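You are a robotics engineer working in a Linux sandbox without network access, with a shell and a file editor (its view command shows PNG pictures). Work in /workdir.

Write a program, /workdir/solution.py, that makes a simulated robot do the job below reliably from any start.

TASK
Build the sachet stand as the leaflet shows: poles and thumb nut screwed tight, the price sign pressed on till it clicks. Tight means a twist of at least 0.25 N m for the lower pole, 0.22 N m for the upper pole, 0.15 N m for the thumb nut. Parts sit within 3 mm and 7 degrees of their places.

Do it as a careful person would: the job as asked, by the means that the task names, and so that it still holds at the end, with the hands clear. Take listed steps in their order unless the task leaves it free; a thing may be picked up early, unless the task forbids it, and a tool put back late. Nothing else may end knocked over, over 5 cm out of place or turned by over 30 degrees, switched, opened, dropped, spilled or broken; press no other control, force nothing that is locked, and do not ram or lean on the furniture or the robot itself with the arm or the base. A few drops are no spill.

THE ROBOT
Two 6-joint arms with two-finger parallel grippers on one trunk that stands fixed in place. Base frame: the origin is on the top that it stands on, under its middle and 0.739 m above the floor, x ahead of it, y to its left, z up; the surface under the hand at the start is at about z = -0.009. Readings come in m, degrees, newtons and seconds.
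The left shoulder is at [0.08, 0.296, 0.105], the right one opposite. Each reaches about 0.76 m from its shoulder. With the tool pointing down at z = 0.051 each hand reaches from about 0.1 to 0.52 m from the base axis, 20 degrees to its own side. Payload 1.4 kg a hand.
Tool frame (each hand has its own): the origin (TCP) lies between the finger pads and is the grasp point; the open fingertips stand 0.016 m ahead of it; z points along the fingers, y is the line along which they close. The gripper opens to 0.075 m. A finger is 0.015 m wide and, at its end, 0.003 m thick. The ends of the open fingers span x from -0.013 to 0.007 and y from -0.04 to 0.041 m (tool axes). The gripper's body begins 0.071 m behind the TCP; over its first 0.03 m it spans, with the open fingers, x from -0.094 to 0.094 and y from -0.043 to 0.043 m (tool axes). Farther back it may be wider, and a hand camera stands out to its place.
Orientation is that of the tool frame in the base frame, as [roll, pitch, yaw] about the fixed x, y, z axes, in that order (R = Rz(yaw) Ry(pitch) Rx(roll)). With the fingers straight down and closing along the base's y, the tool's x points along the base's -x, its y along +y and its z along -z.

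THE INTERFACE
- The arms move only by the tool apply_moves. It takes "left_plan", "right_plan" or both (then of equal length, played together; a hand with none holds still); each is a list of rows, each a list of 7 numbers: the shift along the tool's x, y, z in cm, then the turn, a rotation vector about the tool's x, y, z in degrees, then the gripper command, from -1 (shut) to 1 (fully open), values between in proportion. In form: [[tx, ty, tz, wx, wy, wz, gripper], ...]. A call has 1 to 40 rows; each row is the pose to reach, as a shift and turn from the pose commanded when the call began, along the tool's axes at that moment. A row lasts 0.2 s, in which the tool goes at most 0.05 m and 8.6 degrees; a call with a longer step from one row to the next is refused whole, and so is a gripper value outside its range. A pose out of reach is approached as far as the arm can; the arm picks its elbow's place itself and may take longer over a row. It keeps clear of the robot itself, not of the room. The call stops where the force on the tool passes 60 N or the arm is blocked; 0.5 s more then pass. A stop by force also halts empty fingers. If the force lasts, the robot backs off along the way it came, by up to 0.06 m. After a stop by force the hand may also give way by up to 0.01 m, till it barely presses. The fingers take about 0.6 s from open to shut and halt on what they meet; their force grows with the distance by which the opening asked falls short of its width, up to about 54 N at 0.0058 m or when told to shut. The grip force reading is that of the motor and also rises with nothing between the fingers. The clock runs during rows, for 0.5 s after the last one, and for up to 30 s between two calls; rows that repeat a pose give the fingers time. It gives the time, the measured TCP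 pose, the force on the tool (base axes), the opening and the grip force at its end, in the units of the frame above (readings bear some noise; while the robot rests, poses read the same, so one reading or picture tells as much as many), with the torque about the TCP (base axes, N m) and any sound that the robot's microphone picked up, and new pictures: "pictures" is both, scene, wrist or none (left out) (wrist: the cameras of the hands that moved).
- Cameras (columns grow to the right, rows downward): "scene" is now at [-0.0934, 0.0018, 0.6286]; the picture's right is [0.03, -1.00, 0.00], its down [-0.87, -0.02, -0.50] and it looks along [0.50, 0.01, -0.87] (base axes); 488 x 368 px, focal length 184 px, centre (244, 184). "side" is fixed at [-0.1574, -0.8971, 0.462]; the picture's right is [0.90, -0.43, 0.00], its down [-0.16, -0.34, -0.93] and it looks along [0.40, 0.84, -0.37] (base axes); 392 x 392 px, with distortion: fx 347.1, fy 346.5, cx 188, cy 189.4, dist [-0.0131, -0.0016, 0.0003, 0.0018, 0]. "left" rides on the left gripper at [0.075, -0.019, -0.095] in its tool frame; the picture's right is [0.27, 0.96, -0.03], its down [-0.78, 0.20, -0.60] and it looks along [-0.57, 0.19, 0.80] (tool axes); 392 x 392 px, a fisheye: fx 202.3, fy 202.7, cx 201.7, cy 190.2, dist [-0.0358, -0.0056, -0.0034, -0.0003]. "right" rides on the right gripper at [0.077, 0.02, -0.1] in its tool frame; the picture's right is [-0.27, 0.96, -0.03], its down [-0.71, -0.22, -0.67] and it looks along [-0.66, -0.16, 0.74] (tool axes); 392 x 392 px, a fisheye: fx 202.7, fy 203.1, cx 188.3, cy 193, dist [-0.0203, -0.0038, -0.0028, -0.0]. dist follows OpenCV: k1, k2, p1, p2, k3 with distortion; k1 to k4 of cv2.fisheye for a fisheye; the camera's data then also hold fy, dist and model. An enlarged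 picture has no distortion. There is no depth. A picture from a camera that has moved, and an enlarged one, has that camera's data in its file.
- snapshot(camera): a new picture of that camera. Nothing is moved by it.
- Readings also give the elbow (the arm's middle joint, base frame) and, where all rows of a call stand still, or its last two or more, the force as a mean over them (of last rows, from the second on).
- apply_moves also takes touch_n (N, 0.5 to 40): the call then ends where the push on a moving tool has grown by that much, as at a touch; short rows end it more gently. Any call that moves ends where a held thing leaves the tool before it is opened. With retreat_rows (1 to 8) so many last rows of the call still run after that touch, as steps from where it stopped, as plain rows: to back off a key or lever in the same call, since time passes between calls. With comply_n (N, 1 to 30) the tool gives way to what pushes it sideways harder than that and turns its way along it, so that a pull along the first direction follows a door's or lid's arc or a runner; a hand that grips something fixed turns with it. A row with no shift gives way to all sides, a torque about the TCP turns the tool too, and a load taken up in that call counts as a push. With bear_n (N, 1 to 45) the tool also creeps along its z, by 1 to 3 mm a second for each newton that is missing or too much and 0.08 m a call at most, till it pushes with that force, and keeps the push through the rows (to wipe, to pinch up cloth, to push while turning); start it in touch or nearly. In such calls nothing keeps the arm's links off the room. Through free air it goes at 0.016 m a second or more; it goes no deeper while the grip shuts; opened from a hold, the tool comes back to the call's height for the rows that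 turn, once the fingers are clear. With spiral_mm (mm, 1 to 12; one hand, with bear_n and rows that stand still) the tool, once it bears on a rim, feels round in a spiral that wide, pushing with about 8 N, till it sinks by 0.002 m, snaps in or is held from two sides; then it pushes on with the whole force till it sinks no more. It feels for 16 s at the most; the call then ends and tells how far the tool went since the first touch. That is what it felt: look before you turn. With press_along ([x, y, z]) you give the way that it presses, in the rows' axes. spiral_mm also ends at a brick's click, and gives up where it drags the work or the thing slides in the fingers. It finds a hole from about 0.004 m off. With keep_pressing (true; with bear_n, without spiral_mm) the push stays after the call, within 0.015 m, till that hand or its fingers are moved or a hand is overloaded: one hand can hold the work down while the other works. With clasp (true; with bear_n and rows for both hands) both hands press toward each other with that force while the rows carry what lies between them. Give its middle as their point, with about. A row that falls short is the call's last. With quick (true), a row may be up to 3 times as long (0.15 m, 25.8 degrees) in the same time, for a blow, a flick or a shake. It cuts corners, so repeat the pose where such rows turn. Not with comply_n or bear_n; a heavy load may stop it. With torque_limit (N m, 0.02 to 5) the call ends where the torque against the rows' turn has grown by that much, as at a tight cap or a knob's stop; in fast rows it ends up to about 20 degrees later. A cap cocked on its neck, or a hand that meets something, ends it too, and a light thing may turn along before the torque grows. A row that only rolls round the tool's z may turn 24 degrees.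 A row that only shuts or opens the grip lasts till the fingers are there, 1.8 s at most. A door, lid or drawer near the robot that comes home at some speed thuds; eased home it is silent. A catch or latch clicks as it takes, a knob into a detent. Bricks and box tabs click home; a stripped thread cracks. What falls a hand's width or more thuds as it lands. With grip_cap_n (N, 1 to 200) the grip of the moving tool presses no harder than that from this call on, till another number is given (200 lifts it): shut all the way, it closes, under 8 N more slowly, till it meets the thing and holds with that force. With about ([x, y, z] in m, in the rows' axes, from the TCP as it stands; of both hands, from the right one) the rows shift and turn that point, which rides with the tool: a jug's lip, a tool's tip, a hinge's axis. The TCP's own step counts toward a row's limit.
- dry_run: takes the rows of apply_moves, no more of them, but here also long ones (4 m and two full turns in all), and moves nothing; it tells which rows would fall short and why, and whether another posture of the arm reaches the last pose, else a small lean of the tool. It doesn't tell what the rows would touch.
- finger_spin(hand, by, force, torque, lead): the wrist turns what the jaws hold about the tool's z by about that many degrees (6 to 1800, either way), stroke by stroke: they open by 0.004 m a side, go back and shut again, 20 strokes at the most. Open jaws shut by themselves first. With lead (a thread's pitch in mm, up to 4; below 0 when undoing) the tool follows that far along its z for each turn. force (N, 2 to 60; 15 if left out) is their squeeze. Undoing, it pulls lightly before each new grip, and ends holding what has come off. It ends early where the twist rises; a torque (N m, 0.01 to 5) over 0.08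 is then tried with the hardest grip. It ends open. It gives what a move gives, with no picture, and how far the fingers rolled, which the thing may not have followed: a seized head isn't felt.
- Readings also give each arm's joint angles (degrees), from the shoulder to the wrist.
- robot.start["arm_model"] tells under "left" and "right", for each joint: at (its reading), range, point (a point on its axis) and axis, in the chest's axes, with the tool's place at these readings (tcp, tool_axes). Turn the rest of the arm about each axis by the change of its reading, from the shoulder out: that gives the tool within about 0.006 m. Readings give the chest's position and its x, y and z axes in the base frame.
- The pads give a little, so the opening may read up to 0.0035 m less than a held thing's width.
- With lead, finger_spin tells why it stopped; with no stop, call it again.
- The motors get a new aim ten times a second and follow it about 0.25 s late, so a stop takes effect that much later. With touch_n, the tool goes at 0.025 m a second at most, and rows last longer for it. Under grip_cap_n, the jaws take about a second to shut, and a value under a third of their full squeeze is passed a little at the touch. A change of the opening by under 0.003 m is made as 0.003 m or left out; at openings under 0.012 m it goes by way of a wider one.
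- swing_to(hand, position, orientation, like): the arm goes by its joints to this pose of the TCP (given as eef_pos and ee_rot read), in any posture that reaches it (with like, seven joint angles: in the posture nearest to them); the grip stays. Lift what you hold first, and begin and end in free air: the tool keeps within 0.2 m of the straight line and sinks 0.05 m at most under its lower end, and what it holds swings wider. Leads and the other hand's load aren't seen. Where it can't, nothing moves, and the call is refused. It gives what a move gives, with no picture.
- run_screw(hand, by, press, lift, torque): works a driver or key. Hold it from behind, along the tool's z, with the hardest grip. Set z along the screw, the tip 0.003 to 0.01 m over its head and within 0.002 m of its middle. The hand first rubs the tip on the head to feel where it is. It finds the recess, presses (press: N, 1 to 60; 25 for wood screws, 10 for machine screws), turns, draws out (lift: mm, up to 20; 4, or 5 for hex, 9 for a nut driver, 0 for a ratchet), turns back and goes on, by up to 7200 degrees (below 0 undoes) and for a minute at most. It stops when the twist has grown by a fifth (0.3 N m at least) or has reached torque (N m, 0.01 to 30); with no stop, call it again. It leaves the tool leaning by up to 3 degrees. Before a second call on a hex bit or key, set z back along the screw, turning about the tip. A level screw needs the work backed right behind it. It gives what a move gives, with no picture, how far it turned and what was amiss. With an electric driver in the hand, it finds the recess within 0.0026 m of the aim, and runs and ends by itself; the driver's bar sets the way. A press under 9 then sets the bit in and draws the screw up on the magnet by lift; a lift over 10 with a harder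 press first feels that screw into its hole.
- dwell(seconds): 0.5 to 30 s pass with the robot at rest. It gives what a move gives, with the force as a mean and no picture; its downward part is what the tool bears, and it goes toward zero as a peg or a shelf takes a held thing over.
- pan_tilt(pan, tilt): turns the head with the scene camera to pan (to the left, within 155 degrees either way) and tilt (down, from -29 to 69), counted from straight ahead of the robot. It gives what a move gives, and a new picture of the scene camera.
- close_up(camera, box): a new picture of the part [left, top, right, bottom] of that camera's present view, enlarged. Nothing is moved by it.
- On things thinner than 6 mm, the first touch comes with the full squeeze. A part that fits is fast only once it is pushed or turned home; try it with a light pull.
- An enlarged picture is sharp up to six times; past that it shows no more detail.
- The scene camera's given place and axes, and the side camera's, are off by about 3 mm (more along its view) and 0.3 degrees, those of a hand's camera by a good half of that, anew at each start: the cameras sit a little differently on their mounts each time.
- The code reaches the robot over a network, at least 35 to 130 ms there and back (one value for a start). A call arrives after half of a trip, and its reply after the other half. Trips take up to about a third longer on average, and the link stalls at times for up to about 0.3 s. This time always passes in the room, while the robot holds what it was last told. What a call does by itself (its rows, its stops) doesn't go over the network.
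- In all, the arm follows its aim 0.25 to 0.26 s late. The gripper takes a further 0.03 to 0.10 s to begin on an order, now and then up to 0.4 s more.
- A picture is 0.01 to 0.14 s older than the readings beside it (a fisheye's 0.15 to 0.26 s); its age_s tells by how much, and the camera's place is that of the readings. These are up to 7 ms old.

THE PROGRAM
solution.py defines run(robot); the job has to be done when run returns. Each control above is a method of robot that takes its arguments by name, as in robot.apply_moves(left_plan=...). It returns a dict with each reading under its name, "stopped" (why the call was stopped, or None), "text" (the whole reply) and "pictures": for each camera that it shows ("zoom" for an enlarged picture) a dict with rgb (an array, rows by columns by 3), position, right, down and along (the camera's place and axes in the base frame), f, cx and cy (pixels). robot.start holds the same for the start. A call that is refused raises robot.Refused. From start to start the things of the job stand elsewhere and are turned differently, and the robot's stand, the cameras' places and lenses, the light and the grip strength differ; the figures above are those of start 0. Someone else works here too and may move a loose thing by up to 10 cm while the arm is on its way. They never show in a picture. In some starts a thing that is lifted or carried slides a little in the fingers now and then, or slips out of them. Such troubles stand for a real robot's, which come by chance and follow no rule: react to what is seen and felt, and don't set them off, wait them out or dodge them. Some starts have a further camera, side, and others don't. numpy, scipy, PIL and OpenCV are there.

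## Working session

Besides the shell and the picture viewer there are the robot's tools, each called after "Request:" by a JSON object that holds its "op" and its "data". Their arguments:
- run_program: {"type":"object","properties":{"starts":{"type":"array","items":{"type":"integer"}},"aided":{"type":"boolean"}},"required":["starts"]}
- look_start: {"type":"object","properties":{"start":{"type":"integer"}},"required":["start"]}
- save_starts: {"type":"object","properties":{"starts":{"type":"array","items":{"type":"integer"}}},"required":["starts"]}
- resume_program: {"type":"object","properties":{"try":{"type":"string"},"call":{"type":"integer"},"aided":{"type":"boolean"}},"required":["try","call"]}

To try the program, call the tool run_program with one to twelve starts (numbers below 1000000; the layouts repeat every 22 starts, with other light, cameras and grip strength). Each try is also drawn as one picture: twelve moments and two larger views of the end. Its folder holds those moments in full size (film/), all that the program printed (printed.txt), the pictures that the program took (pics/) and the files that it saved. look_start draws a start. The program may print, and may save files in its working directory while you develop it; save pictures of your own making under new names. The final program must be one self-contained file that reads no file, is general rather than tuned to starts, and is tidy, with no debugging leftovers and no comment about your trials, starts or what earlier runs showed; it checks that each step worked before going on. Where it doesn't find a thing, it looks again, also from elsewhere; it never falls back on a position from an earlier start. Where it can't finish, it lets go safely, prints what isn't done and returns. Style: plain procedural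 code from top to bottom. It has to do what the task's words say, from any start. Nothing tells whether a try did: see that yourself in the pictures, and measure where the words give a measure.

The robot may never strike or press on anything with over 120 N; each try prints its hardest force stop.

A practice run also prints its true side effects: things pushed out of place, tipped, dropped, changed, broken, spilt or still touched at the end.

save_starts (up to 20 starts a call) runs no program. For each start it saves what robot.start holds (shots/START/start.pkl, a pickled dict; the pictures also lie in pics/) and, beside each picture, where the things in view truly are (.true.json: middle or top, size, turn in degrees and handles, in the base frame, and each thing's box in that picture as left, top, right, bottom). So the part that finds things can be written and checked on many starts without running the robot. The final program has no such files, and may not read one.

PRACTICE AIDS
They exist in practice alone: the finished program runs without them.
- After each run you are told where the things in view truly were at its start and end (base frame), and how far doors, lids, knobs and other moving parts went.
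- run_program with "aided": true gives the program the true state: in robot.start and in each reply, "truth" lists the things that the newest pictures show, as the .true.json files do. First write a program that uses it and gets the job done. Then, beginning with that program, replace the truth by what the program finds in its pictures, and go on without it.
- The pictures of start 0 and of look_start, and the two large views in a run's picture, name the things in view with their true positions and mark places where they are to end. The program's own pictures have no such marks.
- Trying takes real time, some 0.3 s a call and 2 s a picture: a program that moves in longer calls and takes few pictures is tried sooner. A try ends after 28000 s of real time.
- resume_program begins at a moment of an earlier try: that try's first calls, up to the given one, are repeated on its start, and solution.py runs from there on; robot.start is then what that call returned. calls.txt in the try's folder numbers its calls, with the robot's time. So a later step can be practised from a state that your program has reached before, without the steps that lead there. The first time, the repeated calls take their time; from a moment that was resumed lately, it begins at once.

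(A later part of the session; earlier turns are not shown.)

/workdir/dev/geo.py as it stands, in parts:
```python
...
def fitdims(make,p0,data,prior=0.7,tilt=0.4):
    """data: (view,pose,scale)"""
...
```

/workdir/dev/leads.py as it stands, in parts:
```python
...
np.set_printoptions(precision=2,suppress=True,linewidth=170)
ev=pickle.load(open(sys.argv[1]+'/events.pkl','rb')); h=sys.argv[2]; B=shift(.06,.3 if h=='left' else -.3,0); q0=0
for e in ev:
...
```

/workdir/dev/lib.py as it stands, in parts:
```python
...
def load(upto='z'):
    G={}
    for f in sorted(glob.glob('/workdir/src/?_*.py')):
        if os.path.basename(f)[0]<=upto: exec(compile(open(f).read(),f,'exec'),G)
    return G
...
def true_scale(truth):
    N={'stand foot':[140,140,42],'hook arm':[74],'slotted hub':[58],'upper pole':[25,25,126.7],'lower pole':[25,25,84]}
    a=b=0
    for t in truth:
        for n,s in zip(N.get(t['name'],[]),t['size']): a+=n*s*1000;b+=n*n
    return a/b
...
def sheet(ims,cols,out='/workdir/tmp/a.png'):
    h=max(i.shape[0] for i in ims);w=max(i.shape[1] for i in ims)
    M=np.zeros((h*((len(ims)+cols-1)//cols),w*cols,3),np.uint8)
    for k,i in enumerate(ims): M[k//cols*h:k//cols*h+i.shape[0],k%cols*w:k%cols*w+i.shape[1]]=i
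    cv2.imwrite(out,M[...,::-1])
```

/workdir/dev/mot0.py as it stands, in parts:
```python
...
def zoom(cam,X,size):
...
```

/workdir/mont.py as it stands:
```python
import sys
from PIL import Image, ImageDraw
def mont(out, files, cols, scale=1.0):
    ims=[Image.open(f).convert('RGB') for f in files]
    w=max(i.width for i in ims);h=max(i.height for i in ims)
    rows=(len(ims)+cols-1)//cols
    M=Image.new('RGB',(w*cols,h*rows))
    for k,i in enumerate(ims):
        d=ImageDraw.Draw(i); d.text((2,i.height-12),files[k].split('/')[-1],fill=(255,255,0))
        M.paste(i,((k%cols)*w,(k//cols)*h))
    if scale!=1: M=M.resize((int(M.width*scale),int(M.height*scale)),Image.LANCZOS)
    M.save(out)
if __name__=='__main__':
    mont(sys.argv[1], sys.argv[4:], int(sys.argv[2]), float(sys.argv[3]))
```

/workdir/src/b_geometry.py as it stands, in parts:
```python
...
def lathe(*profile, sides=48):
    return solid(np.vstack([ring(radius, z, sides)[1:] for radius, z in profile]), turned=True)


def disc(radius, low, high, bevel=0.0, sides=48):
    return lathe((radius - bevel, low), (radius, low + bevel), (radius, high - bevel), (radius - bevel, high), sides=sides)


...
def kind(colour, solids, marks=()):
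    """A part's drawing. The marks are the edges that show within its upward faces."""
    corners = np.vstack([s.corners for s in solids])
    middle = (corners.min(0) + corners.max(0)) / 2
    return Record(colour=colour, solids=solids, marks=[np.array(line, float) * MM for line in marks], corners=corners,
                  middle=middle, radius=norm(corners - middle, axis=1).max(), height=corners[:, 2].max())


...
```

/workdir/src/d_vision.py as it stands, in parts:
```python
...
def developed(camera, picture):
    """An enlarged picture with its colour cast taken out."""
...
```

```bash
cd /workdir && cat src/g_handling.py
```

```text
# ---------------------------------------------------------------- handling

HELD = spread((2, 0.3, 2), (1, 5, 1))


def named(name):
    return next(part for part in W.parts if part.name == name)


def up(height):
    return shift(0, 0, height)


def glide(arm, goal, stride=0.008, rest=1, **options):
    """Move the tool in a straight line to a true pose."""
    start = where(arm)
    step = gap(start, goal)
    count = int(max(norm(step[:3]) / stride, norm(step[3:]) / (4 * DEG))) + 1
    path = joints_for(arm.base.pose, np.array([nudged(start, step * k / count) for k in range(1, count + 1)]))
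    if np.isnan(path).any():
        return False
    sense, arm.sense = arm.sense, np.clip(arm.sense + (path[-1] - true_joints(arm, arm.q)) / 0.3, -1, 1)
    path, arm.sense = [read_joints(arm, q) for q in path], sense
    return follow(arm, path, rest, **options)


def settle(arm, goal, tolerance, tries=3):
    for _ in range(tries):
        if norm(gap(where(arm), goal)[:3]) > tolerance:
            glide(arm, goal)


def set_opening(arm, width):
    arm.grip = float(np.clip(2 * width / 0.075 - 1, -1, 1))


def work_fingers(arm, width, **options):
    set_opening(arm, width)
    send(arm, [arm.aim] * 2, **options)


def pinch(x, z, azimuth, tilt, depth):
    """Tool pose in a part's frame: the fingers close across the point (x, 0, z), which lies depth beyond the TCP (mm)."""
    return shift(x * MM, 0, z * MM) @ turn("z", azimuth) @ turn("y", 180 - tilt) @ shift(0, 0, -depth * MM)


def low_pinch(x, azimuth, tilt, depth, gap_mm):
    """A pinch whose fingertips stay so far above the part's underside."""
    return pinch(x, gap_mm + (16 - depth) * np.cos(tilt * DEG) + 7 * abs(np.sin(tilt * DEG)), azimuth, tilt, depth)


def rate(arm, tools, spared, opening, lifts=(0, 0.05)):
    """How good each tool pose is, from its distance to joint stops and obstacles at these lifts; below 0 if it won't do."""
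    q = np.array([joints_for(arm.base.pose, up(lift) @ tools) for lift in lifts])
    margin = joint_margin(q - W.x[arm.offset]).min(0)
    score, able = np.full(len(tools), -1.0), np.flatnonzero(margin > 2)
    if len(able):
        room, floor, own = (value.reshape(len(lifts), -1).min(0) for value in
                            clearance(arm, q[:, able].reshape(-1, 6), obstacles(arm, spared), opening, load=False))
        ease = np.minimum(margin[able], 12) / 12 + 1 - np.abs(q[0, able, 4:]).sum(1) / 250
        space = np.minimum(np.minimum(room, (own + 0.015) * 0.4), 0.015) / 0.005
        score[able] = np.where((room > 2 * MM) & (floor > 0) & (space > 0), ease + space, -1)
    return score


def all_round(grasps):
    return (turn("z", np.arange(0, 360, 15))[:, None] @ np.array(grasps)).reshape(-1, 4, 4)


def grasps_of(part):
    """Every way to take the part off the table."""
    if part.name == "hook":
        return np.array([low_pinch(35, azimuth, tilt, 8, 3) for azimuth in (0, 180) for tilt in (-25, -12, 0, 12, 25)])
    if part.name.endswith("pole"):
        aslant = [pinch(2 * np.sign(tilt), 56, 0, tilt, 11) for tilt in (-60, -55, -50, 55, 60, 65)]
        across = [pinch(0, 40, 0, tilt, 7) for tilt in (-110, -90, -70, 70, 90, 110)]
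        return all_round([pinch(0, 58, 0, tilt, 8) for tilt in (0, 15, 30)] + aslant + across)
    return all_round([low_pinch(0, 0, tilt, 11, max(1.5, part.kind.height / MM - 15)) for tilt in (-20, 0, 15, 30)])


def span(part):
    """How wide the fingers open for the part."""
    return min(0.075, (0.008 if part.name == "hook" else 2 * part.kind.solids[0].half[0]) * size() + 0.018)


def rate_grasps(arm, part, poses, grasps):
    """Scores, poses by grasps, for taking the part where it would lie."""
    tools = (np.reshape(poses, (-1, 1, 4, 4)) @ grasps).reshape(-1, 4, 4)
    score, level = np.full(len(tools), -1.0), (np.abs(tools[:, 2, 1]) < 0.1) & (tools[:, 2, 2] < -0.35)
    score[level] = rate(arm, tools[level], [part], span(part))
    return score.reshape(-1, len(grasps))


def lying(part):
    return shift(-part.kind.middle[2] * size(), 0, part.kind.solids[0].half[0] * size()) @ turn("y", 90)


def free_places(part, rest, count):
    """Poses on bare table, between the arms, where the part could rest in this way."""
    spots = W.random.uniform([0.15, -0.32, 0], [0.42, 0.32, 0], (40 * count, 3)) + [0, 0, W.table.pose[2, 3] + 0.005]
    room = distance_to(things([part]) + MAST, spots) - (part.kind.radius if rest[2, 2] < 0.5 or part.name == "hook" else 0.025)
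    spots = spots[np.argsort(-np.minimum(room, 0.03), kind="stable")[:count]]
    centred = shift(*-carry(rest, part.kind.middle[None])[0, :2], 0) @ rest
    return np.array([where(W.table) @ shift(x, y, 0) @ turn("z", W.random.uniform(0, 360)) @ centred for x, y, _ in spots])


def best_transfer(part, pose, places, worth):
    """The best way to move the part from a pose to each of the places, as (score, arm, grasp, place), best first."""
    options = []
    for arm in W.arms:
        grasps = grasps_of(part)
        here = rate_grasps(arm, part, pose, grasps)[0]
        some = [k for k in np.argsort(-here - W.random.uniform(0, 1, len(here)))[:12] if here[k] > 0]
        if some:
            score = np.minimum(np.minimum(rate_grasps(arm, part, places, grasps[some]), here[some]), worth[:, None])
            options += [(row.max(), arm, grasps[some[row.argmax()]], place) for row, place in zip(score, places) if row.max() > 0]
    return sorted(options, key=lambda option: -option[0])


def plan_transfer(part, arm, finals):
    """The first move of those that bring the part to where the arm can take it by one of the final grasps."""
    goals = free_places(part, np.eye(4), 160)
    worth = rate_grasps(arm, part, goals, finals[::1 + len(finals) // 9]).max(1)
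    goals, worth = goals[worth > 2], worth[worth > 2]
    options = best_transfer(part, where(part), goals, worth)[:1]
    if options and options[0][0] > 3.5:
        return options[0]
    rests = [np.eye(4)] if where(part)[2, 2] > 0.5 or part.name == "hook" else [lying(part)]
    halts = np.vstack([free_places(part, rest, 60) for rest in rests])
    for score, mover, grasp, place in best_transfer(part, where(part), halts, np.full(len(halts), 9))[:30]:
        if options and max(option[0] for option in options) >= min(score - 0.5, 3.4):
            break
        options += [(min(score, onward[0]) - 0.5, mover, grasp, place) for onward in best_transfer(part, place, goals, worth)[:1]]
    return max(options, key=lambda option: option[0], default=None)


def go_to(arm, tool, spared=()):
    q = joints_for(arm.base.pose, tool)
    return joint_margin(q) > -8 and travel(arm, q, spared)


def pick(arm, part, grasp):
    """Take the part off the table by this grasp and lift it."""
    set_opening(arm, span(part))
    if not go_to(arm, up(0.05) @ where(part) @ grasp) or not look(arm.camera, part, draws=4):
        return False
    glide(arm, up(0.02) @ where(part) @ grasp, rest=2)
    if look(arm.camera, part) is False:
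        return False
    glide(arm, where(part) @ grasp, 0.005)
    settle(arm, where(part) @ grasp, 1.2 * MM)
    work_fingers(arm, 0)
    attach(part, arm, spread((0.7, 2, 0.5), (1.5, 1, 1.5)))
    part.play = HELD
    glide(arm, up(0.05) @ where(arm), rest=2)
    return bool(look(arm.camera, part, draws=6))


def set_down(arm, part, place):
    """Put the held part on the table at this pose and take the hand away."""
    if not go_to(arm, up(0.03) @ place @ inverse(part.pose)):
        return False
    look(arm.camera, part, draws=6)
    look(W.scene, part)
    glide(arm, up(0.005) @ place @ inverse(part.pose))
    glide(arm, up(-0.006) @ place @ inverse(part.pose), 0.0015, touch_n=3)
    place = shift(*(where(part) - place)[:2, 3], 0) @ place
    work_fingers(arm, span(part))
    reset(part, W.table, inverse(where(W.table)) @ place, spread((2, 2, 0.2), (0.1, 0.1, 3)))
    part.play = LYING
    glide(arm, up(0.05) @ where(arm), rest=2)
    return bool(look(arm.camera, part, draws=6))
```

```bash
cd /workdir && cat dev/wrap.py dev/hx.py dev/e2.py dev/geo.py dev/sub.py dev/lib.py
```

```text
# ======== development wrapper ========
import pickle as _pk, time as _time, traceback as _tb, os as _os
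np.set_printoptions(precision=2, suppress=True, linewidth=170)
D = Record(calls=0, log=None, truth={}, fits=0, events=[], t0=_time.time())
NAMES={'stand foot':'foot','collar':'collar','slotted hub':'hub','hook arm':'hook','hub cover':'cover','lower pole':'lower pole','upper pole':'upper pole','thumb nut':'nut','price sign':'sign'}
def dbg(*a):
    if D.log is None: D.log = open('dbg.txt', 'w')
    print('[%d]' % D.calls, *a, file=D.log, flush=True)
_STD = ('t:', 'left_', 'right_', 'chest', 'head', 'left joints', 'right joints')
class Spy:
    def __init__(self, robot):
        self._r, self.start, self.Refused = robot, robot.start, robot.Refused
    def __getattr__(self, name):
        def call(**kw):
            try: r = getattr(self._r, name)(**kw)
            except self.Refused as e:
                dbg('REFUSED', name, e); raise
            D.calls += 1
            if name not in ('close_up', 'snapshot', 'dry_run'):
                h = kw.get('hand') or ('left' if 'left_plan' in kw else 'right')
                extra = [l for l in r['text'].split('\n') if not l.startswith(_STD)]
                dbg('  ', name, {k: (len(v) if 'plan' in k else np.round(v, 2).tolist() if not isinstance(v, str) else v) for k, v in kw.items()}, 't', r['t'], r[h + '_eef_pos'], 'F', r[h + '_contact_force'], 'M', r[h + '_ft_torque'], 'w', r[h + '_grip_width'], r[h + '_grip_force'], *extra)
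                D.events.append(('move', D.calls, {k: v for k, v in r.items() if k not in ('pictures', 'text', 'truth')}, {a.name: a.aim for a in W.arms}, name, kw))
            if r.get('truth'): D.last = r['truth']
            return r
        return call
_match = match
def match(view, part, play, draws=0):
    fit = _match(view, part, play, draws)
    if fit is None:
        dbg('fit', view.camera.name, part.name, None); return fit
    H, m = measurement(view.camera, part, fit)
    g = gap(relation(part, view.camera)[0], fit.pose)
    txt = '%s %s sup %.2f sh %.2f sur %.0f' % (view.camera.name, part.name, fit.support, fit.share, surprise(H, m))
    dbg('fit', txt, 'mm', np.round(g[:3] / MM, 1), 'deg', np.round(g[3:] / DEG, 1))
    D.events.append(('fit', D.calls, view.camera.name, [p is part for p in W.parts].index(True) if any(p is part for p in W.parts) else -1, fit.pose, fit.rates, fit.misfit, fit.support, fit.share, size()))
    if view.rgb.shape[1] < 500:
        im = np.clip(view.rgb * 1.3, 0, 255).astype(np.uint8)[..., ::-1].copy()
        for u, w in zip(fit.edges.pixels, fit.weight):
            cv2.circle(im, tuple(np.round(u * 16).astype(int).tolist()), 12, (255, 255, 255) if w > 0.3 else (255, 0, 255), -1, cv2.LINE_AA, 4)
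        cv2.putText(im, '%d %s' % (D.calls, txt), (2, 12), 0, 0.42, (0, 255, 255), 1, cv2.LINE_AA)
        D.fits += 1; cv2.imwrite('fit_%04d_%03d.jpg' % (D.calls, D.fits % 1000), im)
    return fit
def checkpoint(name):
    robot, W.robot = W.robot, None
    _pk.dump((D.calls, dict(vars(W))), open('ck_%s.pkl' % name, 'wb')); W.robot = robot
    dbg('CHECKPOINT', name); print('ck', name, D.calls, end='; ')
def restore(robot, path):
    D.base, state = _pk.load(open(path, 'rb')); vars(W).update(state); W.robot = robot; D.calls = D.base
    for p in W.parts: p.kind = KINDS[p.name]
    W.random = np.random.default_rng(0)
def truth(name=None, camera='scene'):
    T = W.robot.snapshot(camera=camera).get('truth', [])
    return [t for t in T if name is None or NAMES.get(t['name']) in name]
def tell(*names):
    for t in truth(names): dbg('TRUTH', t['name'], t['centre'], 'yaw', t['yaw'], 'tilt', t['tilt'], t['foot_top_z'])
def tpose(t, sc):
    k = KINDS[NAMES[t['name']]]; R = turn('z', t['yaw'])
    if t['tilt'] > 45: return shift(*t['centre'][:2], 0.0125 * sc) @ R @ turn('y', 90) @ shift(0, 0, -k.middle[2] * sc)
    return shift(*t['centre'][:2], 0) @ R @ shift(-k.middle[0] * sc, 0, 0)
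def compare(T):
    for p in W.parts:
        c = carry(scaled(where(p)), p.kind.middle[None])[0]
        t = min([t for t in T if NAMES.get(t['name']) == p.name], key=lambda t: norm(c - t['centre']), default=None)
        if t and p.found: dbg('CMP', p.name, np.round((c - t['centre']) / MM, 1), 'yaw %.0f/%.0f' % (heading(where(p)[:, 0]), t['yaw']), 'tilt', t['tilt'])
def aided_survey():
    for arm in W.arms:
        up = raised(arm, arm.q, 0.1)
        follow(arm, np.vstack([between(arm, arm.q, up, 0.03, 5), between(arm, up, parking(arm), 0.03, 5)]))
    r = order('pan_tilt', pan=5, tilt=60); W.head.pose = lens_pose(r['pictures']['scene']); T = r['truth']
    sc = [t['size'][0] / 0.14 for t in T if t['name'] == 'stand foot'][0]
    for t in T:
        if t['name'] in NAMES: add_part(NAMES[t['name']], tpose(t, sc))
        elif 'leaflet' in t['name']: W.scenery.append((shift(*t['centre'][:2], 0.128) @ turn('z', t['yaw'] + 90) @ turn('y', 35), block((-5, 150), (-205, 205), (-160, 160))))
        else: W.scenery.append((shift(*t['centre'][:2], 0), disc(t['size'][0] * 500, 0, t['size'][2] * 1000)))
    for p in W.parts: look(W.scene, p, draws=6)
    for arm in W.arms:
        order('swing_to', hand=arm.name, position=arm.aim[:3, 3].tolist(), orientation=Rotation.from_matrix(arm.aim[:3, :3]).as_euler('xyz', degrees=True).tolist())
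    return T
_run = globals().get('run')
def run(robot):
    try: experiment(Spy(robot))
    except Exception: print(_tb.format_exc()[-200:]); dbg(_tb.format_exc())
    _pk.dump(D.events, open('events.pkl', 'wb')); print('calls', D.calls, 'real s', round(_time.time() - D.t0))
def over(arm, part, base, z, lift=0.012, az=None, seen=None):
    """bring the held part's origin over height z (mm) of base"""
    spins = turn('z', np.arange(0, 360, 10) if az is None else np.array(az))
    goal = lambda: where(base) @ up(z * MM * size()) @ spins @ inverse(part.pose)
    score = rate(arm, goal(), [base], None, (0, lift + 0.01)); k = score.argmax(); dbg('over', score.max(), k); assert score.max() > 0
    assert travel(arm, joints_for(arm.base.pose, up(lift + 0.01) @ goal()[k]))
    for h in (lift, 0.004):
        for c in (arm.camera, W.scene):
            for p in [part] + (seen or [base]): look(c, p)
        glide(arm, up(h) @ goal()[k], 0.003, rest=2); dbg('REL', rel(part, base), doubt(part, base) / spread(1, 1))
    for p in [part] + (seen or [base]): look(arm.camera, p)
    dbg('REL', rel(part, base))
    return lambda: goal()[k]
def rel(part, base):
    A, B = where(part), where(base)
    return np.round(np.r_[(A[:3, 3] - B[:3, 3]) / MM, (A[:2, 2] - B[:2, 2]) / DEG, wrapped(heading(A[:, 0]) - heading(B[:, 0]))], 1)
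def down_in_rows(arm):
    return (-where(arm)[2, :3]).tolist()
def sync(arm):
    arm.aim = read_pose(W.reply, arm.name)
    order('swing_to', hand=arm.name, position=arm.aim[:3, 3].tolist(), orientation=Rotation.from_matrix(arm.aim[:3, :3]).as_euler('xyz', degrees=True).tolist())
def lead(arm):
    return joints_for(arm.nominal, arm.aim) - arm.q
def prologue(robot):
    begin(robot); T = aided_survey()
    for arm in W.arms:
        calibrate(arm, 4); travel(arm, parking(arm))
    compare(T); dbg('size', size(), 'table', W.table.pose[2, 3]); checkpoint('cal')
AZ = range(0, 360, 10)
def fetch0(arm, part, finals):
    finals = np.array(finals)
    for _ in range(4):
        sc = rate_grasps(arm, part, where(part), finals)[0]; dbg('direct', part.name, sc.max())
        if sc.max() > 2:
            assert pick(arm, part, finals[sc.argmax()]); dbg('INHAND', gap(np.eye(4), part.pose @ finals[sc.argmax()]) / spread(1, 1)); return
        t0 = _time.time(); score, mover, G, place = plan_transfer(part, arm, finals); dbg('transfer', score, mover.name, G[2, 2], place[:3, 3], place[2, 2], _time.time() - t0)
        if mover is not arm: travel(arm, parking(arm))
        assert pick(mover, part, G); tell(part.name); ok = set_down(mover, part, place); tell(part.name); assert ok
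        if mover is not arm: travel(mover, parking(mover))
def experiment(robot):
    restore(robot,'/workdir/runs/010_start0/ck_cal.pkl'); arm = W.arms[1]; collar, foot, pole = named('collar'), named('foot'), named('lower pole')
    fetch0(arm, collar, all_round([low_pinch(0, 0, t, 10, 2.5) for t in (10, 20, 30)]))
    goal = over(arm, collar, foot, 42)
    send(arm, [arm.aim] * 3, bear_n=6, spiral_mm=4, press_along=down_in_rows(arm)); dbg('REL', rel(collar, foot))
    work_fingers(arm, 0.06); reset(collar, foot, up(0.018 * size()), spread(0.3, 0.1)); collar.play = spread(0.3, 0.1)
    glide(arm, up(0.05) @ where(arm)); look(arm.camera, collar)
    fetch0(arm, pole, all_round([pinch(0, 58, 0, 0, 3)]))
    goal = over(arm, pole, foot, 42, seen=[foot, collar]); tell('lower pole', 'foot')
    checkpoint('pole_over')
    send(arm, [arm.aim] * 3, bear_n=6, spiral_mm=4, press_along=down_in_rows(arm)); dbg('REL', rel(pole, foot)); tell('lower pole', 'foot')
    checkpoint('pole_on')
    for k in range(4):
        order('finger_spin', hand=arm.name, by=400, force=15, torque=0.35, lead=2); dbg('REL', rel(pole, foot)); tell('lower pole', 'foot')
import sys; sys.path.insert(0,'dev')
from lib import *
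globals().update(G:=load('d'))
from scipy.spatial import cKDTree
np.set_printoptions(precision=2,suppress=True,linewidth=170)
def fitdims(make,p0,data,prior=0.7,tilt=0.4):
    """data: (view,pose,scale)"""
    p=np.array(p0,float); poses=[d[1] for d in data]
    for it in range(6):
        A=np.eye(len(p))/prior**2; b=A@(np.array(p0)-p); sup=[]; fits=[]
        k=make(*p); ks=[make(*(p+0.2*e)) for e in np.eye(len(p))]
        for j,(v,T0,sc) in enumerate(data):
            W.x=np.array([sc-1])
            T=T0.copy(); T[:3,3]=poses[j][:3,3]
            f=fit_edges(v,k,T,np.diag(np.r_[spread(2,tilt),0]**2),[],6 if it<3 else 3); poses[j]=f.pose; sup.append(f.support); fits.append(f)
            e=f.edges; R=edge_rates(v,e,f.pose[:3,3]); r=((f.found-e.pixels)*e.normal).sum(1)
            def d(kk):
                o=outline(v,kk,f.pose,[],3000); i=cKDTree(np.c_[o.pixels,o.normal*4]).query(np.c_[e.pixels,e.normal*4])[1]
                return ((o.pixels[i]-e.pixels)*e.normal).sum(1)
            d0=d(k); D=np.array([(d(kk)-d0)/0.2 for kk in ks]).T
            offs=np.arange(-10,10.1,.25); sl,li=response(v,e,e.pixels[:,None]+e.normal[:,None]*offs[None,:,None],1)
            wd=[5,4,3,2,1.5,1.5][it]
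            pk=(sl>=np.roll(sl,1,1))&(sl>np.roll(sl,-1,1)); ww=li*pk*np.sqrt(sl/sl.max(1,keepdims=True).clip(1e-6))*np.exp(-.5*(offs/wd)**2); r=offs[ww.argmax(1)]; w=np.sqrt(ww.max(1))
            M=np.c_[R[:,:6],R[:,7],D]*w[:,None]/1.2; N=M.T@M; N[:7,:7]+=np.diag(1/np.r_[spread(2,tilt),0.5]**2); g=M.T@(r*w/1.2)
            K=N[7:,:7]@inverse(N[:7,:7]); A+=N[7:,7:]-K@N[:7,7:]; b+=g[7:]-K@g[:7]
        p+=np.linalg.solve(A,b)
    print(p,'+-',np.sqrt(np.diag(inverse(A))),np.array(sup))
    return fits
if __name__=='__main__':
    D={i:(Record(rgb=rgb,f=f,centre=c,slopes={}),T,1.0655) for i,rgb,f,c,n,T in pickle.load(open('tmp/geo.pkl','rb'))}
    def hub(a,b,c,d,h):
        T=np.array([(28.6,-a),(b,-a),(b,-c),(d,-c),(d,c),(b,c),(b,a),(28.6,a)]); top=np.vstack([np.c_[T,np.full(8,22)],ring(29,22)[2:7]])
        return kind('blue',[disc(29,0,22)],[ring(h,22),*carry(turn('z',np.arange(6)*60),top)])
    ims=[]
    def go(make,p,ids,**k):
        for i,f in zip(ids,fitdims(make,p,[D[i] for i in ids],**k)): ims.append(draw(D[i][0],[f],1.2,str(i))[:470,:470])
    go(hub,[4.4,24,7.2,15,6.7],[6,7])
    go(lambda b,h:kind('red',[disc(21,0,14,b)],[ring(h,14)]),[.7,5.6],[3,4,5])
    go(lambda b,h:kind('green',[disc(29,0,8,b)],[ring(h,8)]),[.7,6.6],[15,16,17])
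    go(lambda b,c,r:kind('red',[lathe((r-c,0),(r,c),(r,33-b),(r-b,33))]),[1.8,.8,22],[27,28,29])
    go(lambda a,w,h,t,hw,hh,top:kind('yellow',[block((-4,a),(-hw,hw),(0,hh),.4),block((0,70),(-w,w),(0,h),.4),block((t,70),(-w,w),(10,top),.4)]),[4,3.6,17,63,6.6,17,26.5],[13,11,14],prior=1.5)
    go(lambda L,r,b:kind('steel',[disc(12.5,0,L,b),lathe((r,L),(r,81),(2.8,84))],[ring(12.5-b,L)]),[73,4,.7],[18,19,20],prior=1.5)
    go(lambda h,b,R:kind('dark',[disc(R,0,h,b,96),lathe((4,28),(4,39),(2.8,42))]),[12,1.2,70],[2,0,1],prior=2)
    sheet([ims[k] for k in (0,1,11,14,15,16)],3)
def sub(f,*pairs):
    s=open(f).read()
    for a,b in pairs:
        assert a in s,(f,a); s=s.replace(a,b)
    open(f,'w').write(s)
def setfn(f,text):
    """replace top-level functions by name (or append)"""
    import re
    s=open(f).read()
    for blk in re.split(r'\n\n\n(?=def )',text.strip('\n')):
        name=re.match(r'def (\w+)',blk).group(1)
        m=re.search(r'^def %s\(.*?(?=\n\n\n\S|\Z)'%name,s,re.S|re.M)
        s=(s[:m.start()]+blk+s[m.end():]) if m else s.rstrip('\n')+'\n\n\n'+blk
    open(f,'w').write(s.rstrip('\n')+'\n')
import glob,pickle,sys,os
import numpy as np, cv2
def load(upto='z'):
    G={}
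    for f in sorted(glob.glob('/workdir/src/?_*.py')):
        if os.path.basename(f)[0]<=upto: exec(compile(open(f).read(),f,'exec'),G)
    return G
NAMES={'stand foot':'foot','collar':'collar','slotted hub':'hub','hook arm':'hook','hub cover':'cover','lower pole':'lower pole','upper pole':'upper pole','thumb nut':'nut','price sign':'sign'}
def true_scale(truth):
    N={'stand foot':[140,140,42],'hook arm':[74],'slotted hub':[58],'upper pole':[25,25,126.7],'lower pole':[25,25,84]}
    a=b=0
    for t in truth:
        for n,s in zip(N.get(t['name'],[]),t['size']): a+=n*s*1000;b+=n*n
    return a/b
def draw(view,fits,k=1.0,label=''):
    im=cv2.resize(np.clip(view.rgb*1.3,0,255).astype(np.uint8),None,fx=k,fy=k,interpolation=cv2.INTER_CUBIC)
    for fit in fits:
        if fit is None: continue
        for u,w in zip(fit.edges.pixels,fit.weight):
            cv2.circle(im,tuple(np.round(((u+.5)*k-.5)*16).astype(int)),14,(255,255,255) if w>0.3 else (255,0,255),-1,cv2.LINE_AA,4)
    cv2.putText(im,label,(2,12),0,0.42,(255,255,0),1,cv2.LINE_AA)
    return im
def sheet(ims,cols,out='/workdir/tmp/a.png'):
    h=max(i.shape[0] for i in ims);w=max(i.shape[1] for i in ims)
    M=np.zeros((h*((len(ims)+cols-1)//cols),w*cols,3),np.uint8)
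    for k,i in enumerate(ims): M[k//cols*h:k//cols*h+i.shape[0],k%cols*w:k%cols*w+i.shape[1]]=i
    cv2.imwrite(out,M[...,::-1])
```

```bash
cd /workdir && ls runs/012_start0 runs/012_start0/pics | head -120 | tr '\n' ' '; grep -n "fit\|REL\|TRUTH\|CHECK" runs/012_start0/dbg.txt | cut -c1-150
```

```text
runs/012_start0: calls.txt dbg.txt events.pkl film film.png fit_0064_001.jpg fit_0066_002.jpg fit_0071_003.jpg fit_0073_004.jpg fit_0074_005.jpg fit_0075_006.jpg fit_0076_007.jpg fit_0078_008.jpg fit_0079_009.jpg fit_0080_010.jpg fit_0081_011.jpg fit_0083_012.jpg fit_0084_013.jpg fit_0088_014.jpg fit_0090_015.jpg fit_0092_016.jpg fit_0099_017.jpg fit_0102_018.jpg fit_0107_019.jpg fit_0110_020.jpg fit_0112_021.jpg fit_0116_022.jpg pics printed.txt solution.py  runs/012_start0/pics: 075_zoom.json 075_zoom.png 077_zoom.json 077_zoom.png 083_zoom.json 083_zoom.png 086_zoom.json 086_zoom.png 087_zoom.json 087_zoom.png 088_zoom.json 088_zoom.png 089_zoom.json 089_zoom.png 091_zoom.json 091_zoom.png 092_zoom.json 092_zoom.png 093_zoom.json 093_zoom.png 094_zoom.json 094_zoom.png 096_zoom.json 096_zoom.png 097_zoom.json 097_zoom.png 102_zoom.json 102_zoom.png 105_zoom.json 105_zoom.png 107_zoom.json 107_zoom.png 115_zoom.json 115_zoom.png 116_scene.json 116_scene.png 118_zoom.json 118_zoom.png 124_zoom.json 124_zoom.png 125_scene.json 125_scene.png 127_zoom.json 127_zoom.png 129_zoom.json 129_zoom.png 134_zoom.json 134_zoom.png 135_scene.json 135_scene.png 3:[64] fit right collar sup 0.82 sh 1.00 sur 1 mm [-0.5  1.4 -0.5] deg [ 0.   0.1 -0.1]
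5:[66] fit right collar sup 0.77 sh 1.00 sur 1 mm [0.4 0.8 0.2] deg [-0.2 -0.1  0.1]
10:[71] fit right collar sup 0.71 sh 0.73 sur 1 mm [ 0.   0.7 -0.5] deg [-0.1  0.3 -0.6]
14:[73] fit right collar sup 0.68 sh 0.74 sur 1 mm [-0.   0.  -0.7] deg [0.4 0.2 0. ]
15:[74] fit right foot sup 0.32 sh 0.75 sur 11 mm [ 0.2 -0.   3. ] deg [ 0.3  0.9 -0.1]
16:[75] fit scene collar sup 0.77 sh 0.45 sur 8 mm [-0.3 -0.6  0. ] deg [-1.9  0.4 -0.1]
17:[76] fit scene foot sup 0.30 sh 0.63 sur 18 mm [-1.4 -1.5  0.8] deg [-0.   0.2  0.3]
19:[77] REL [  0.5   0.5  54.1  -0.4  -0.1 170. ] [0.41 0.71 0.69 0.44 0.48 3.33]
20:[78] fit right collar sup 0.67 sh 0.75 sur 1 mm [ 0.   0.  -0.5] deg [-0.   0.   0.1]
21:[79] fit right foot sup 0.35 sh 0.74 sur 5 mm [-0.4 -0.3  1. ] deg [ 0.1 -0.2  0.5]
22:[80] fit scene collar sup 0.79 sh 0.44 sur 6 mm [-0.1  0.3  0.1] deg [-1.4  0.3 -0.3]
23:[81] fit scene foot sup 0.37 sh 0.58 sur 35 mm [ 2.3  1.4 -0.8] deg [-0. -0.  0.]
25:[82] REL [ -0.3  -1.6  45.5   0.1  -0.1 169.9] [0.68 0.82 0.62 0.39 0.4  3.75]
26:[83] fit right collar sup 0.68 sh 0.76 sur 1 mm [ 0.   0.  -0.4] deg [-0.1  0.1  0.1]
27:[84] fit right foot sup 0.50 sh 0.71 sur 35 mm [ 0.9 -0.3  3.6] deg [ 0.1  1.  -0.6]
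28:[84] REL [ -2.5  -2.8  46.8  -0.1  -0.  169. ]
30:[85] REL [ -2.1  -2.1  44.6  -1.1  -1.6 169.5]
33:[88] fit right collar sup 0.07 sh 0.94 sur 22 mm [-3.7  0.8  0.4] deg [ 0.   0.2 -0.3]
37:[90] fit right lower pole sup 0.44 sh 1.00 sur 17 mm [1.6 3.1 3.4] deg [-0.2  0.1  0.7]
39:[92] fit right lower pole sup 0.40 sh 1.00 sur 4 mm [ 0.   0.9 -0.1] deg [-0.4 -0.1  0.2]
46:[99] fit right lower pole sup 0.48 sh 0.58 sur 39 mm [ 1.4 -2.3 -6.4] deg [-2.3  1.  -0.3]
47:[100] TRUTH lower pole [0.202, -0.137, 0.049] yaw 135.0 tilt 90 [0.036, 0.063]
49:[102] fit right lower pole sup 0.48 sh 0.59 sur 1 mm [-0.2  0.1 -0.5] deg [ 0.1 -0.3 -0.1]
54:[107] fit right lower pole sup 0.36 sh 1.00 sur 16 mm [1.2 2.7 4.5] deg [-0.5 -1.   2. ]
55:[108] TRUTH lower pole [0.193, -0.157, 0.004] yaw -156.0 tilt 90 [-0.01, 0.017]
59:[110] fit right lower pole sup 0.49 sh 1.00 sur 22 mm [ 0.8  0.8 -1.8] deg [-0.5  1.5 -0.3]
61:[112] fit right lower pole sup 0.44 sh 1.00 sur 11 mm [ 0.5  1.5 -0.1] deg [-0.6  0.3 -0.1]
65:[116] fit right lower pole sup 0.47 sh 0.81 sur 5 mm [-0.7  0.6  2.3] deg [-0.2  0.6 -1.7]
66:[117] TRUTH lower pole [0.196, -0.156, 0.054] yaw -155.0 tilt 90 [0.041, 0.068]
```

```bash
cd /workdir && python - <<'E'
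import cv2,glob
for f in sorted(glob.glob('runs/012_start0/pics/*zoom.png')): print(f[-12:-9],cv2.imread(f).shape[:2],end=' ')
E
python mont.py tmp/a.png 3 1 runs/012_start0/pics/{087,097,094,105,107,115}_zoom.png
```

```text
075 (392, 392) 077 (392, 392) 083 (392, 392) 086 (392, 392) 087 (392, 392) 088 (368, 488) 089 (368, 488) 091 (392, 392) 092 (392, 392) 093 (368, 488) 094 (368, 488) 096 (392, 392) 097 (392, 392) 102 (392, 392) 105 (392, 392) 107 (392, 392) 115 (392, 392) 118 (392, 392) 124 (392, 392) 127 (392, 392) 129 (392, 392) 134 (392, 392) 
```

View /workdir/tmp/a.png

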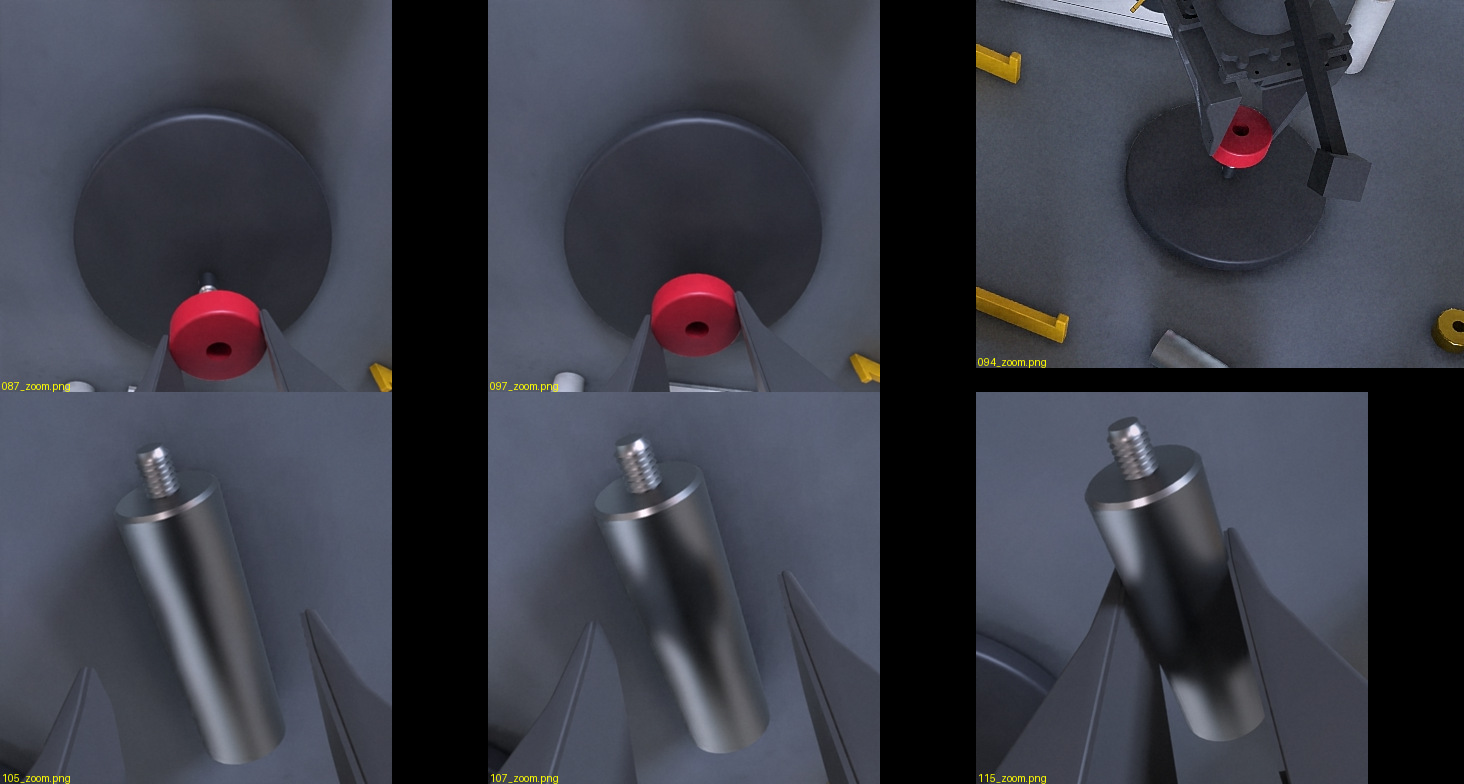

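```bash
cd /workdir && python - <<'E'
import pickle,cv2,numpy as np
G=pickle.load(open('tmp/geo.pkl','rb'))
print([(g[0],g[4],g[1].shape[:2]) for g in G])
ims=[]
def enh(rgb,k=1.3):
    g=np.log(rgb.astype(np.float32).mean(2)+10); lo,hi=np.percentile(g,[0.5,90]); g=np.clip((g-lo)/(hi-lo),0,1)*255
    return cv2.cvtColor(cv2.resize(g.astype(np.uint8),None,fx=k,fy=k,interpolation=cv2.INTER_CUBIC),cv2.COLOR_GRAY2RGB)
import sys; sys.path.insert(0,'dev'); from lib import sheet
for g in G[:3]: ims.append(enh(g[1],1.1))
sheet(ims,3)
E
```

```text
[(5, 'collar', (368, 488)), (8, 'hub', (368, 488)), (11, 'hook', (368, 488)), (14, 'hook', (368, 488)), (17, 'cover', (368, 488)), (26, 'nut', (368, 488)), (29, 'sign', (368, 488)), (2, 'foot', (368, 488)), (20, 'lower pole', (368, 488)), (6, 'hub', (392, 392)), (7, 'hub', (392, 392)), (3, 'collar', (392, 392)), (4, 'collar', (392, 392)), (15, 'cover', (392, 392)), (16, 'cover', (392, 392)), (13, 'hook', (392, 392)), (0, 'foot', (392, 392)), (1, 'foot', (392, 392)), (27, 'sign', (392, 392)), (28, 'sign', (392, 392)), (24, 'nut', (392, 392)), (25, 'nut', (392, 392)), (18, 'lower pole', (392, 392)), (19, 'lower pole', (392, 392))]
```

View /workdir/tmp/a.png

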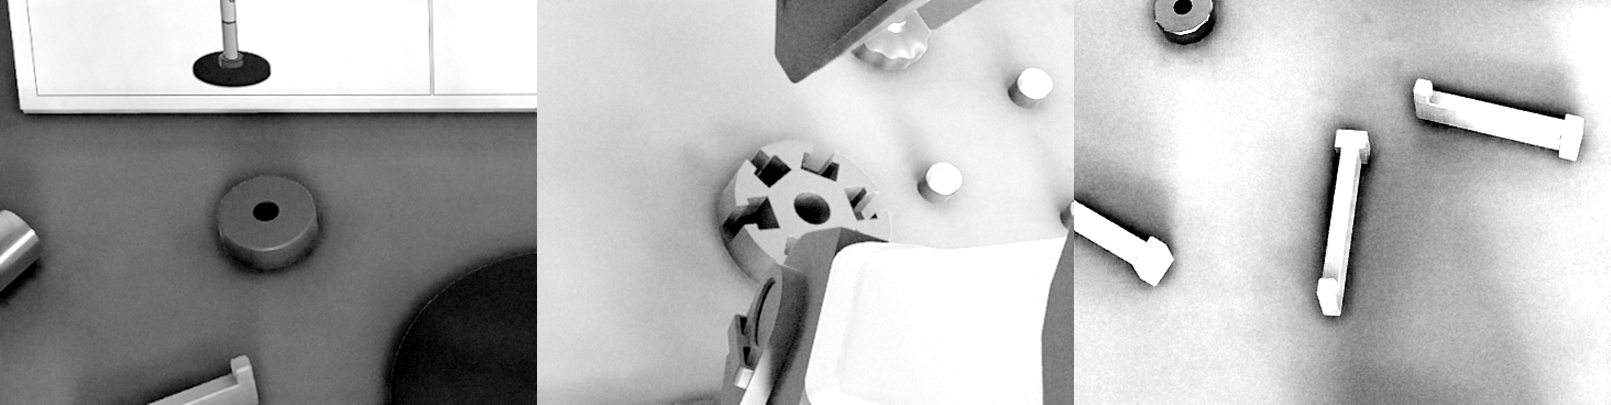

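```bash
cd /workdir && cat >> dev/lib.py <<'E'
def enh(rgb,k=1.0,p=(0.5,90)):
    g=np.log(rgb.astype(np.float32).mean(2)+10); lo,hi=np.percentile(g,p); g=np.clip((g-lo)/(hi-lo),0,1)*255
    return cv2.cvtColor(cv2.resize(g.astype(np.uint8),None,fx=k,fy=k,interpolation=cv2.INTER_CUBIC),cv2.COLOR_GRAY2RGB)
E
python - <<'E'
import pickle,cv2,numpy as np
G=pickle.load(open('tmp/geo.pkl','rb'))
import sys; sys.path.insert(0,'dev'); from lib import *
sheet([enh(g[1],1.0,(0.5,70)) for g in G if g[4]=='foot'],3)
E
```

```text
(no output)
```

View /workdir/tmp/a.png

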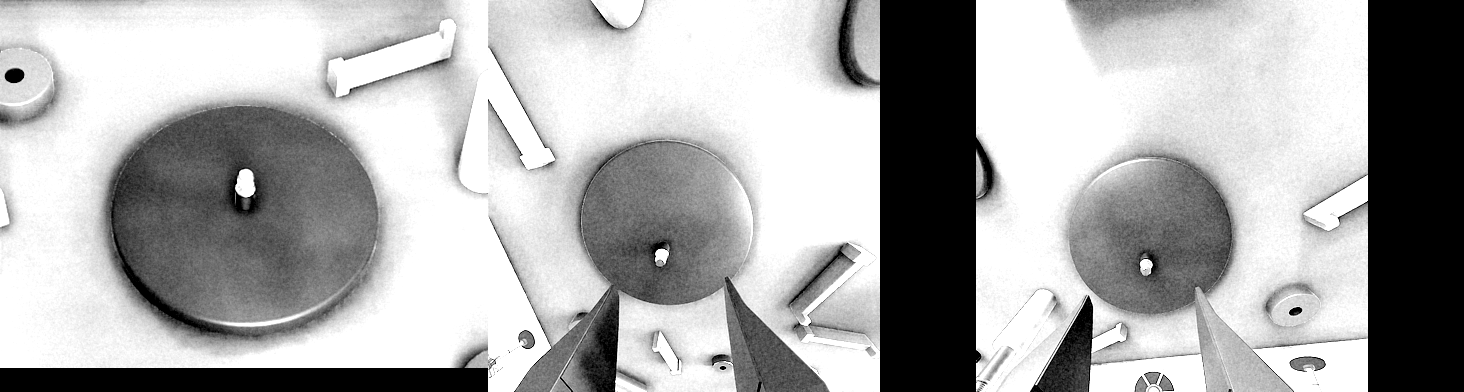

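```bash
cd /workdir && cat > dev/t6.py <<'E'
import sys; sys.path.insert(0,'dev')
from geo import *
import json
def run_views(run):
    ev=[e for e in pickle.load(open(run+'/events.pkl','rb')) if e[0]=='fit']
    zs=sorted(glob.glob(run+'/pics/*_zoom.png'),key=lambda f:int(os.path.basename(f).split('_')[0])); calls=sorted({e[1] for e in ev}); out=[]
    for e in ev:
        f=zs[e[10] if len(e)>10 else calls.index(e[1])]; j=json.load(open(f[:-3]+'json')); j['rgb']=cv2.imread(f)[...,::-1]
        out.append((e[1],e[2],e[11] if len(e)>11 else e[3],developed(None,j),e[4]))
    return out
if __name__=='__main__':
    V=run_views('runs/012_start0'); print([(v[0],v[2]) for v in V])
    sc=true_scale(json.load(open(glob.glob('shots/0/pics/*scene*.true.json')[0]))) if 0 else None
    print(open(glob.glob('runs/012_start0/pics/*_zoom.json')[0]).read()[:400])
    print(glob.glob('shots/0/pics/*'))
E
python dev/t6.py; python - <<'E'
import pickle,sys; sys.path.insert(0,'/workdir/dev'); from lib import *
for s in range(12):
    L=pickle.load(open('/workdir/runs/007_start%d/log.pkl'%s,'rb')); print(s,round(true_scale(L[0]['truth']),4),end='; ')
E
```

```text
[(64, 1), (66, 1), (71, 1), (73, 1), (74, 0), (75, 1), (76, 0), (78, 1), (79, 0), (80, 1), (81, 0), (83, 1), (84, 0), (88, 1), (90, 10), (92, 10), (99, 10), (102, 10), (107, 10), (110, 10), (112, 10), (116, 10)]
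{"position": [0.1653, -0.2035, 0.1349], "right": [-0.6933, 0.7178, 0.0638], "down": [0.596, 0.5214, 0.6107], "along": [0.4051, 0.4614, -0.7893], "f": 574.9, "cx": 218.0, "cy": 313.2, "age_s": 0.242}
['shots/0/pics/000_scene.png', 'shots/0/pics/000_left.json', 'shots/0/pics/000_left.png', 'shots/0/pics/000_side.true.json', 'shots/0/pics/000_scene.json', 'shots/0/pics/000_scene.true.json', 'shots/0/pics/000_right.true.json', 'shots/0/pics/000_right.png', 'shots/0/pics/000_left.true.json', 'shots/0/pics/000_side.json', 'shots/0/pics/000_right.json', 'shots/0/pics/000_side.png']
0 0.9913; 1 1.0144; 2 1.0128; 3 0.9907; 4 0.9816; 5 1.0667; 6 1.0667; 7 1.0412; 8 1.0465; 9 0.9486; 10 0.9718; 11 1.0556; 
```

```bash
cd /workdir && cat > tmp/x.py <<'E'
import sys; sys.path.insert(0,'dev')
from t6 import *
V={v[0]:(v[3],v[4],0.9913) for v in run_views('runs/012_start0')}
D={i:(Record(rgb=rgb,f=f,centre=c,slopes={}),T,1.0667) for i,rgb,f,c,n,T in pickle.load(open('tmp/geo.pkl','rb'))}
data=[V[k] for k in (74,79,84,76,81)]+[D[k] for k in (2,0,1)]
for h0 in (7,10,13):
    fits=fitdims(lambda h,b:kind('dark',[lathe((70-b,0),(70,b),(70,h-1.5),(68.5,h),sides=96),lathe((4,32),(4,39),(2.8,42)),disc(5,18,32)]),[h0,1],data,prior=3)
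    if h0==10: F=fits
ims=[]
for j in (0,4,5):
    v=data[j][0]; f=F[j]; k=2.2; im=enh(v.rgb,k,(0.5,80))
    for u,w in zip(f.edges.pixels,f.weight): cv2.circle(im,tuple(np.round(((u+.5)*k-.5)*16).astype(int)),14,(0,255,0) if w>0.3 else (255,0,255),-1,cv2.LINE_AA,4)
    lo=np.maximum(f.edges.pixels.min(0)*k-20,0).astype(int); hi=(f.edges.pixels.max(0)*k+20).astype(int); ims.append(im[lo[1]:hi[1],lo[0]:hi[0]])
sheet(ims,3)
E
python tmp/x.py
```

```text
[13.82  0.01] +- [0.35 0.14] [0.43 0.41 0.41 0.38 0.31 0.32 0.48 0.42]
[15.54  0.05] +- [0.36 0.18] [0.42 0.41 0.41 0.37 0.32 0.31 0.47 0.42]
[16.18 -0.06] +- [0.37 0.28] [0.43 0.41 0.42 0.36 0.31 0.3  0.48 0.42]
```

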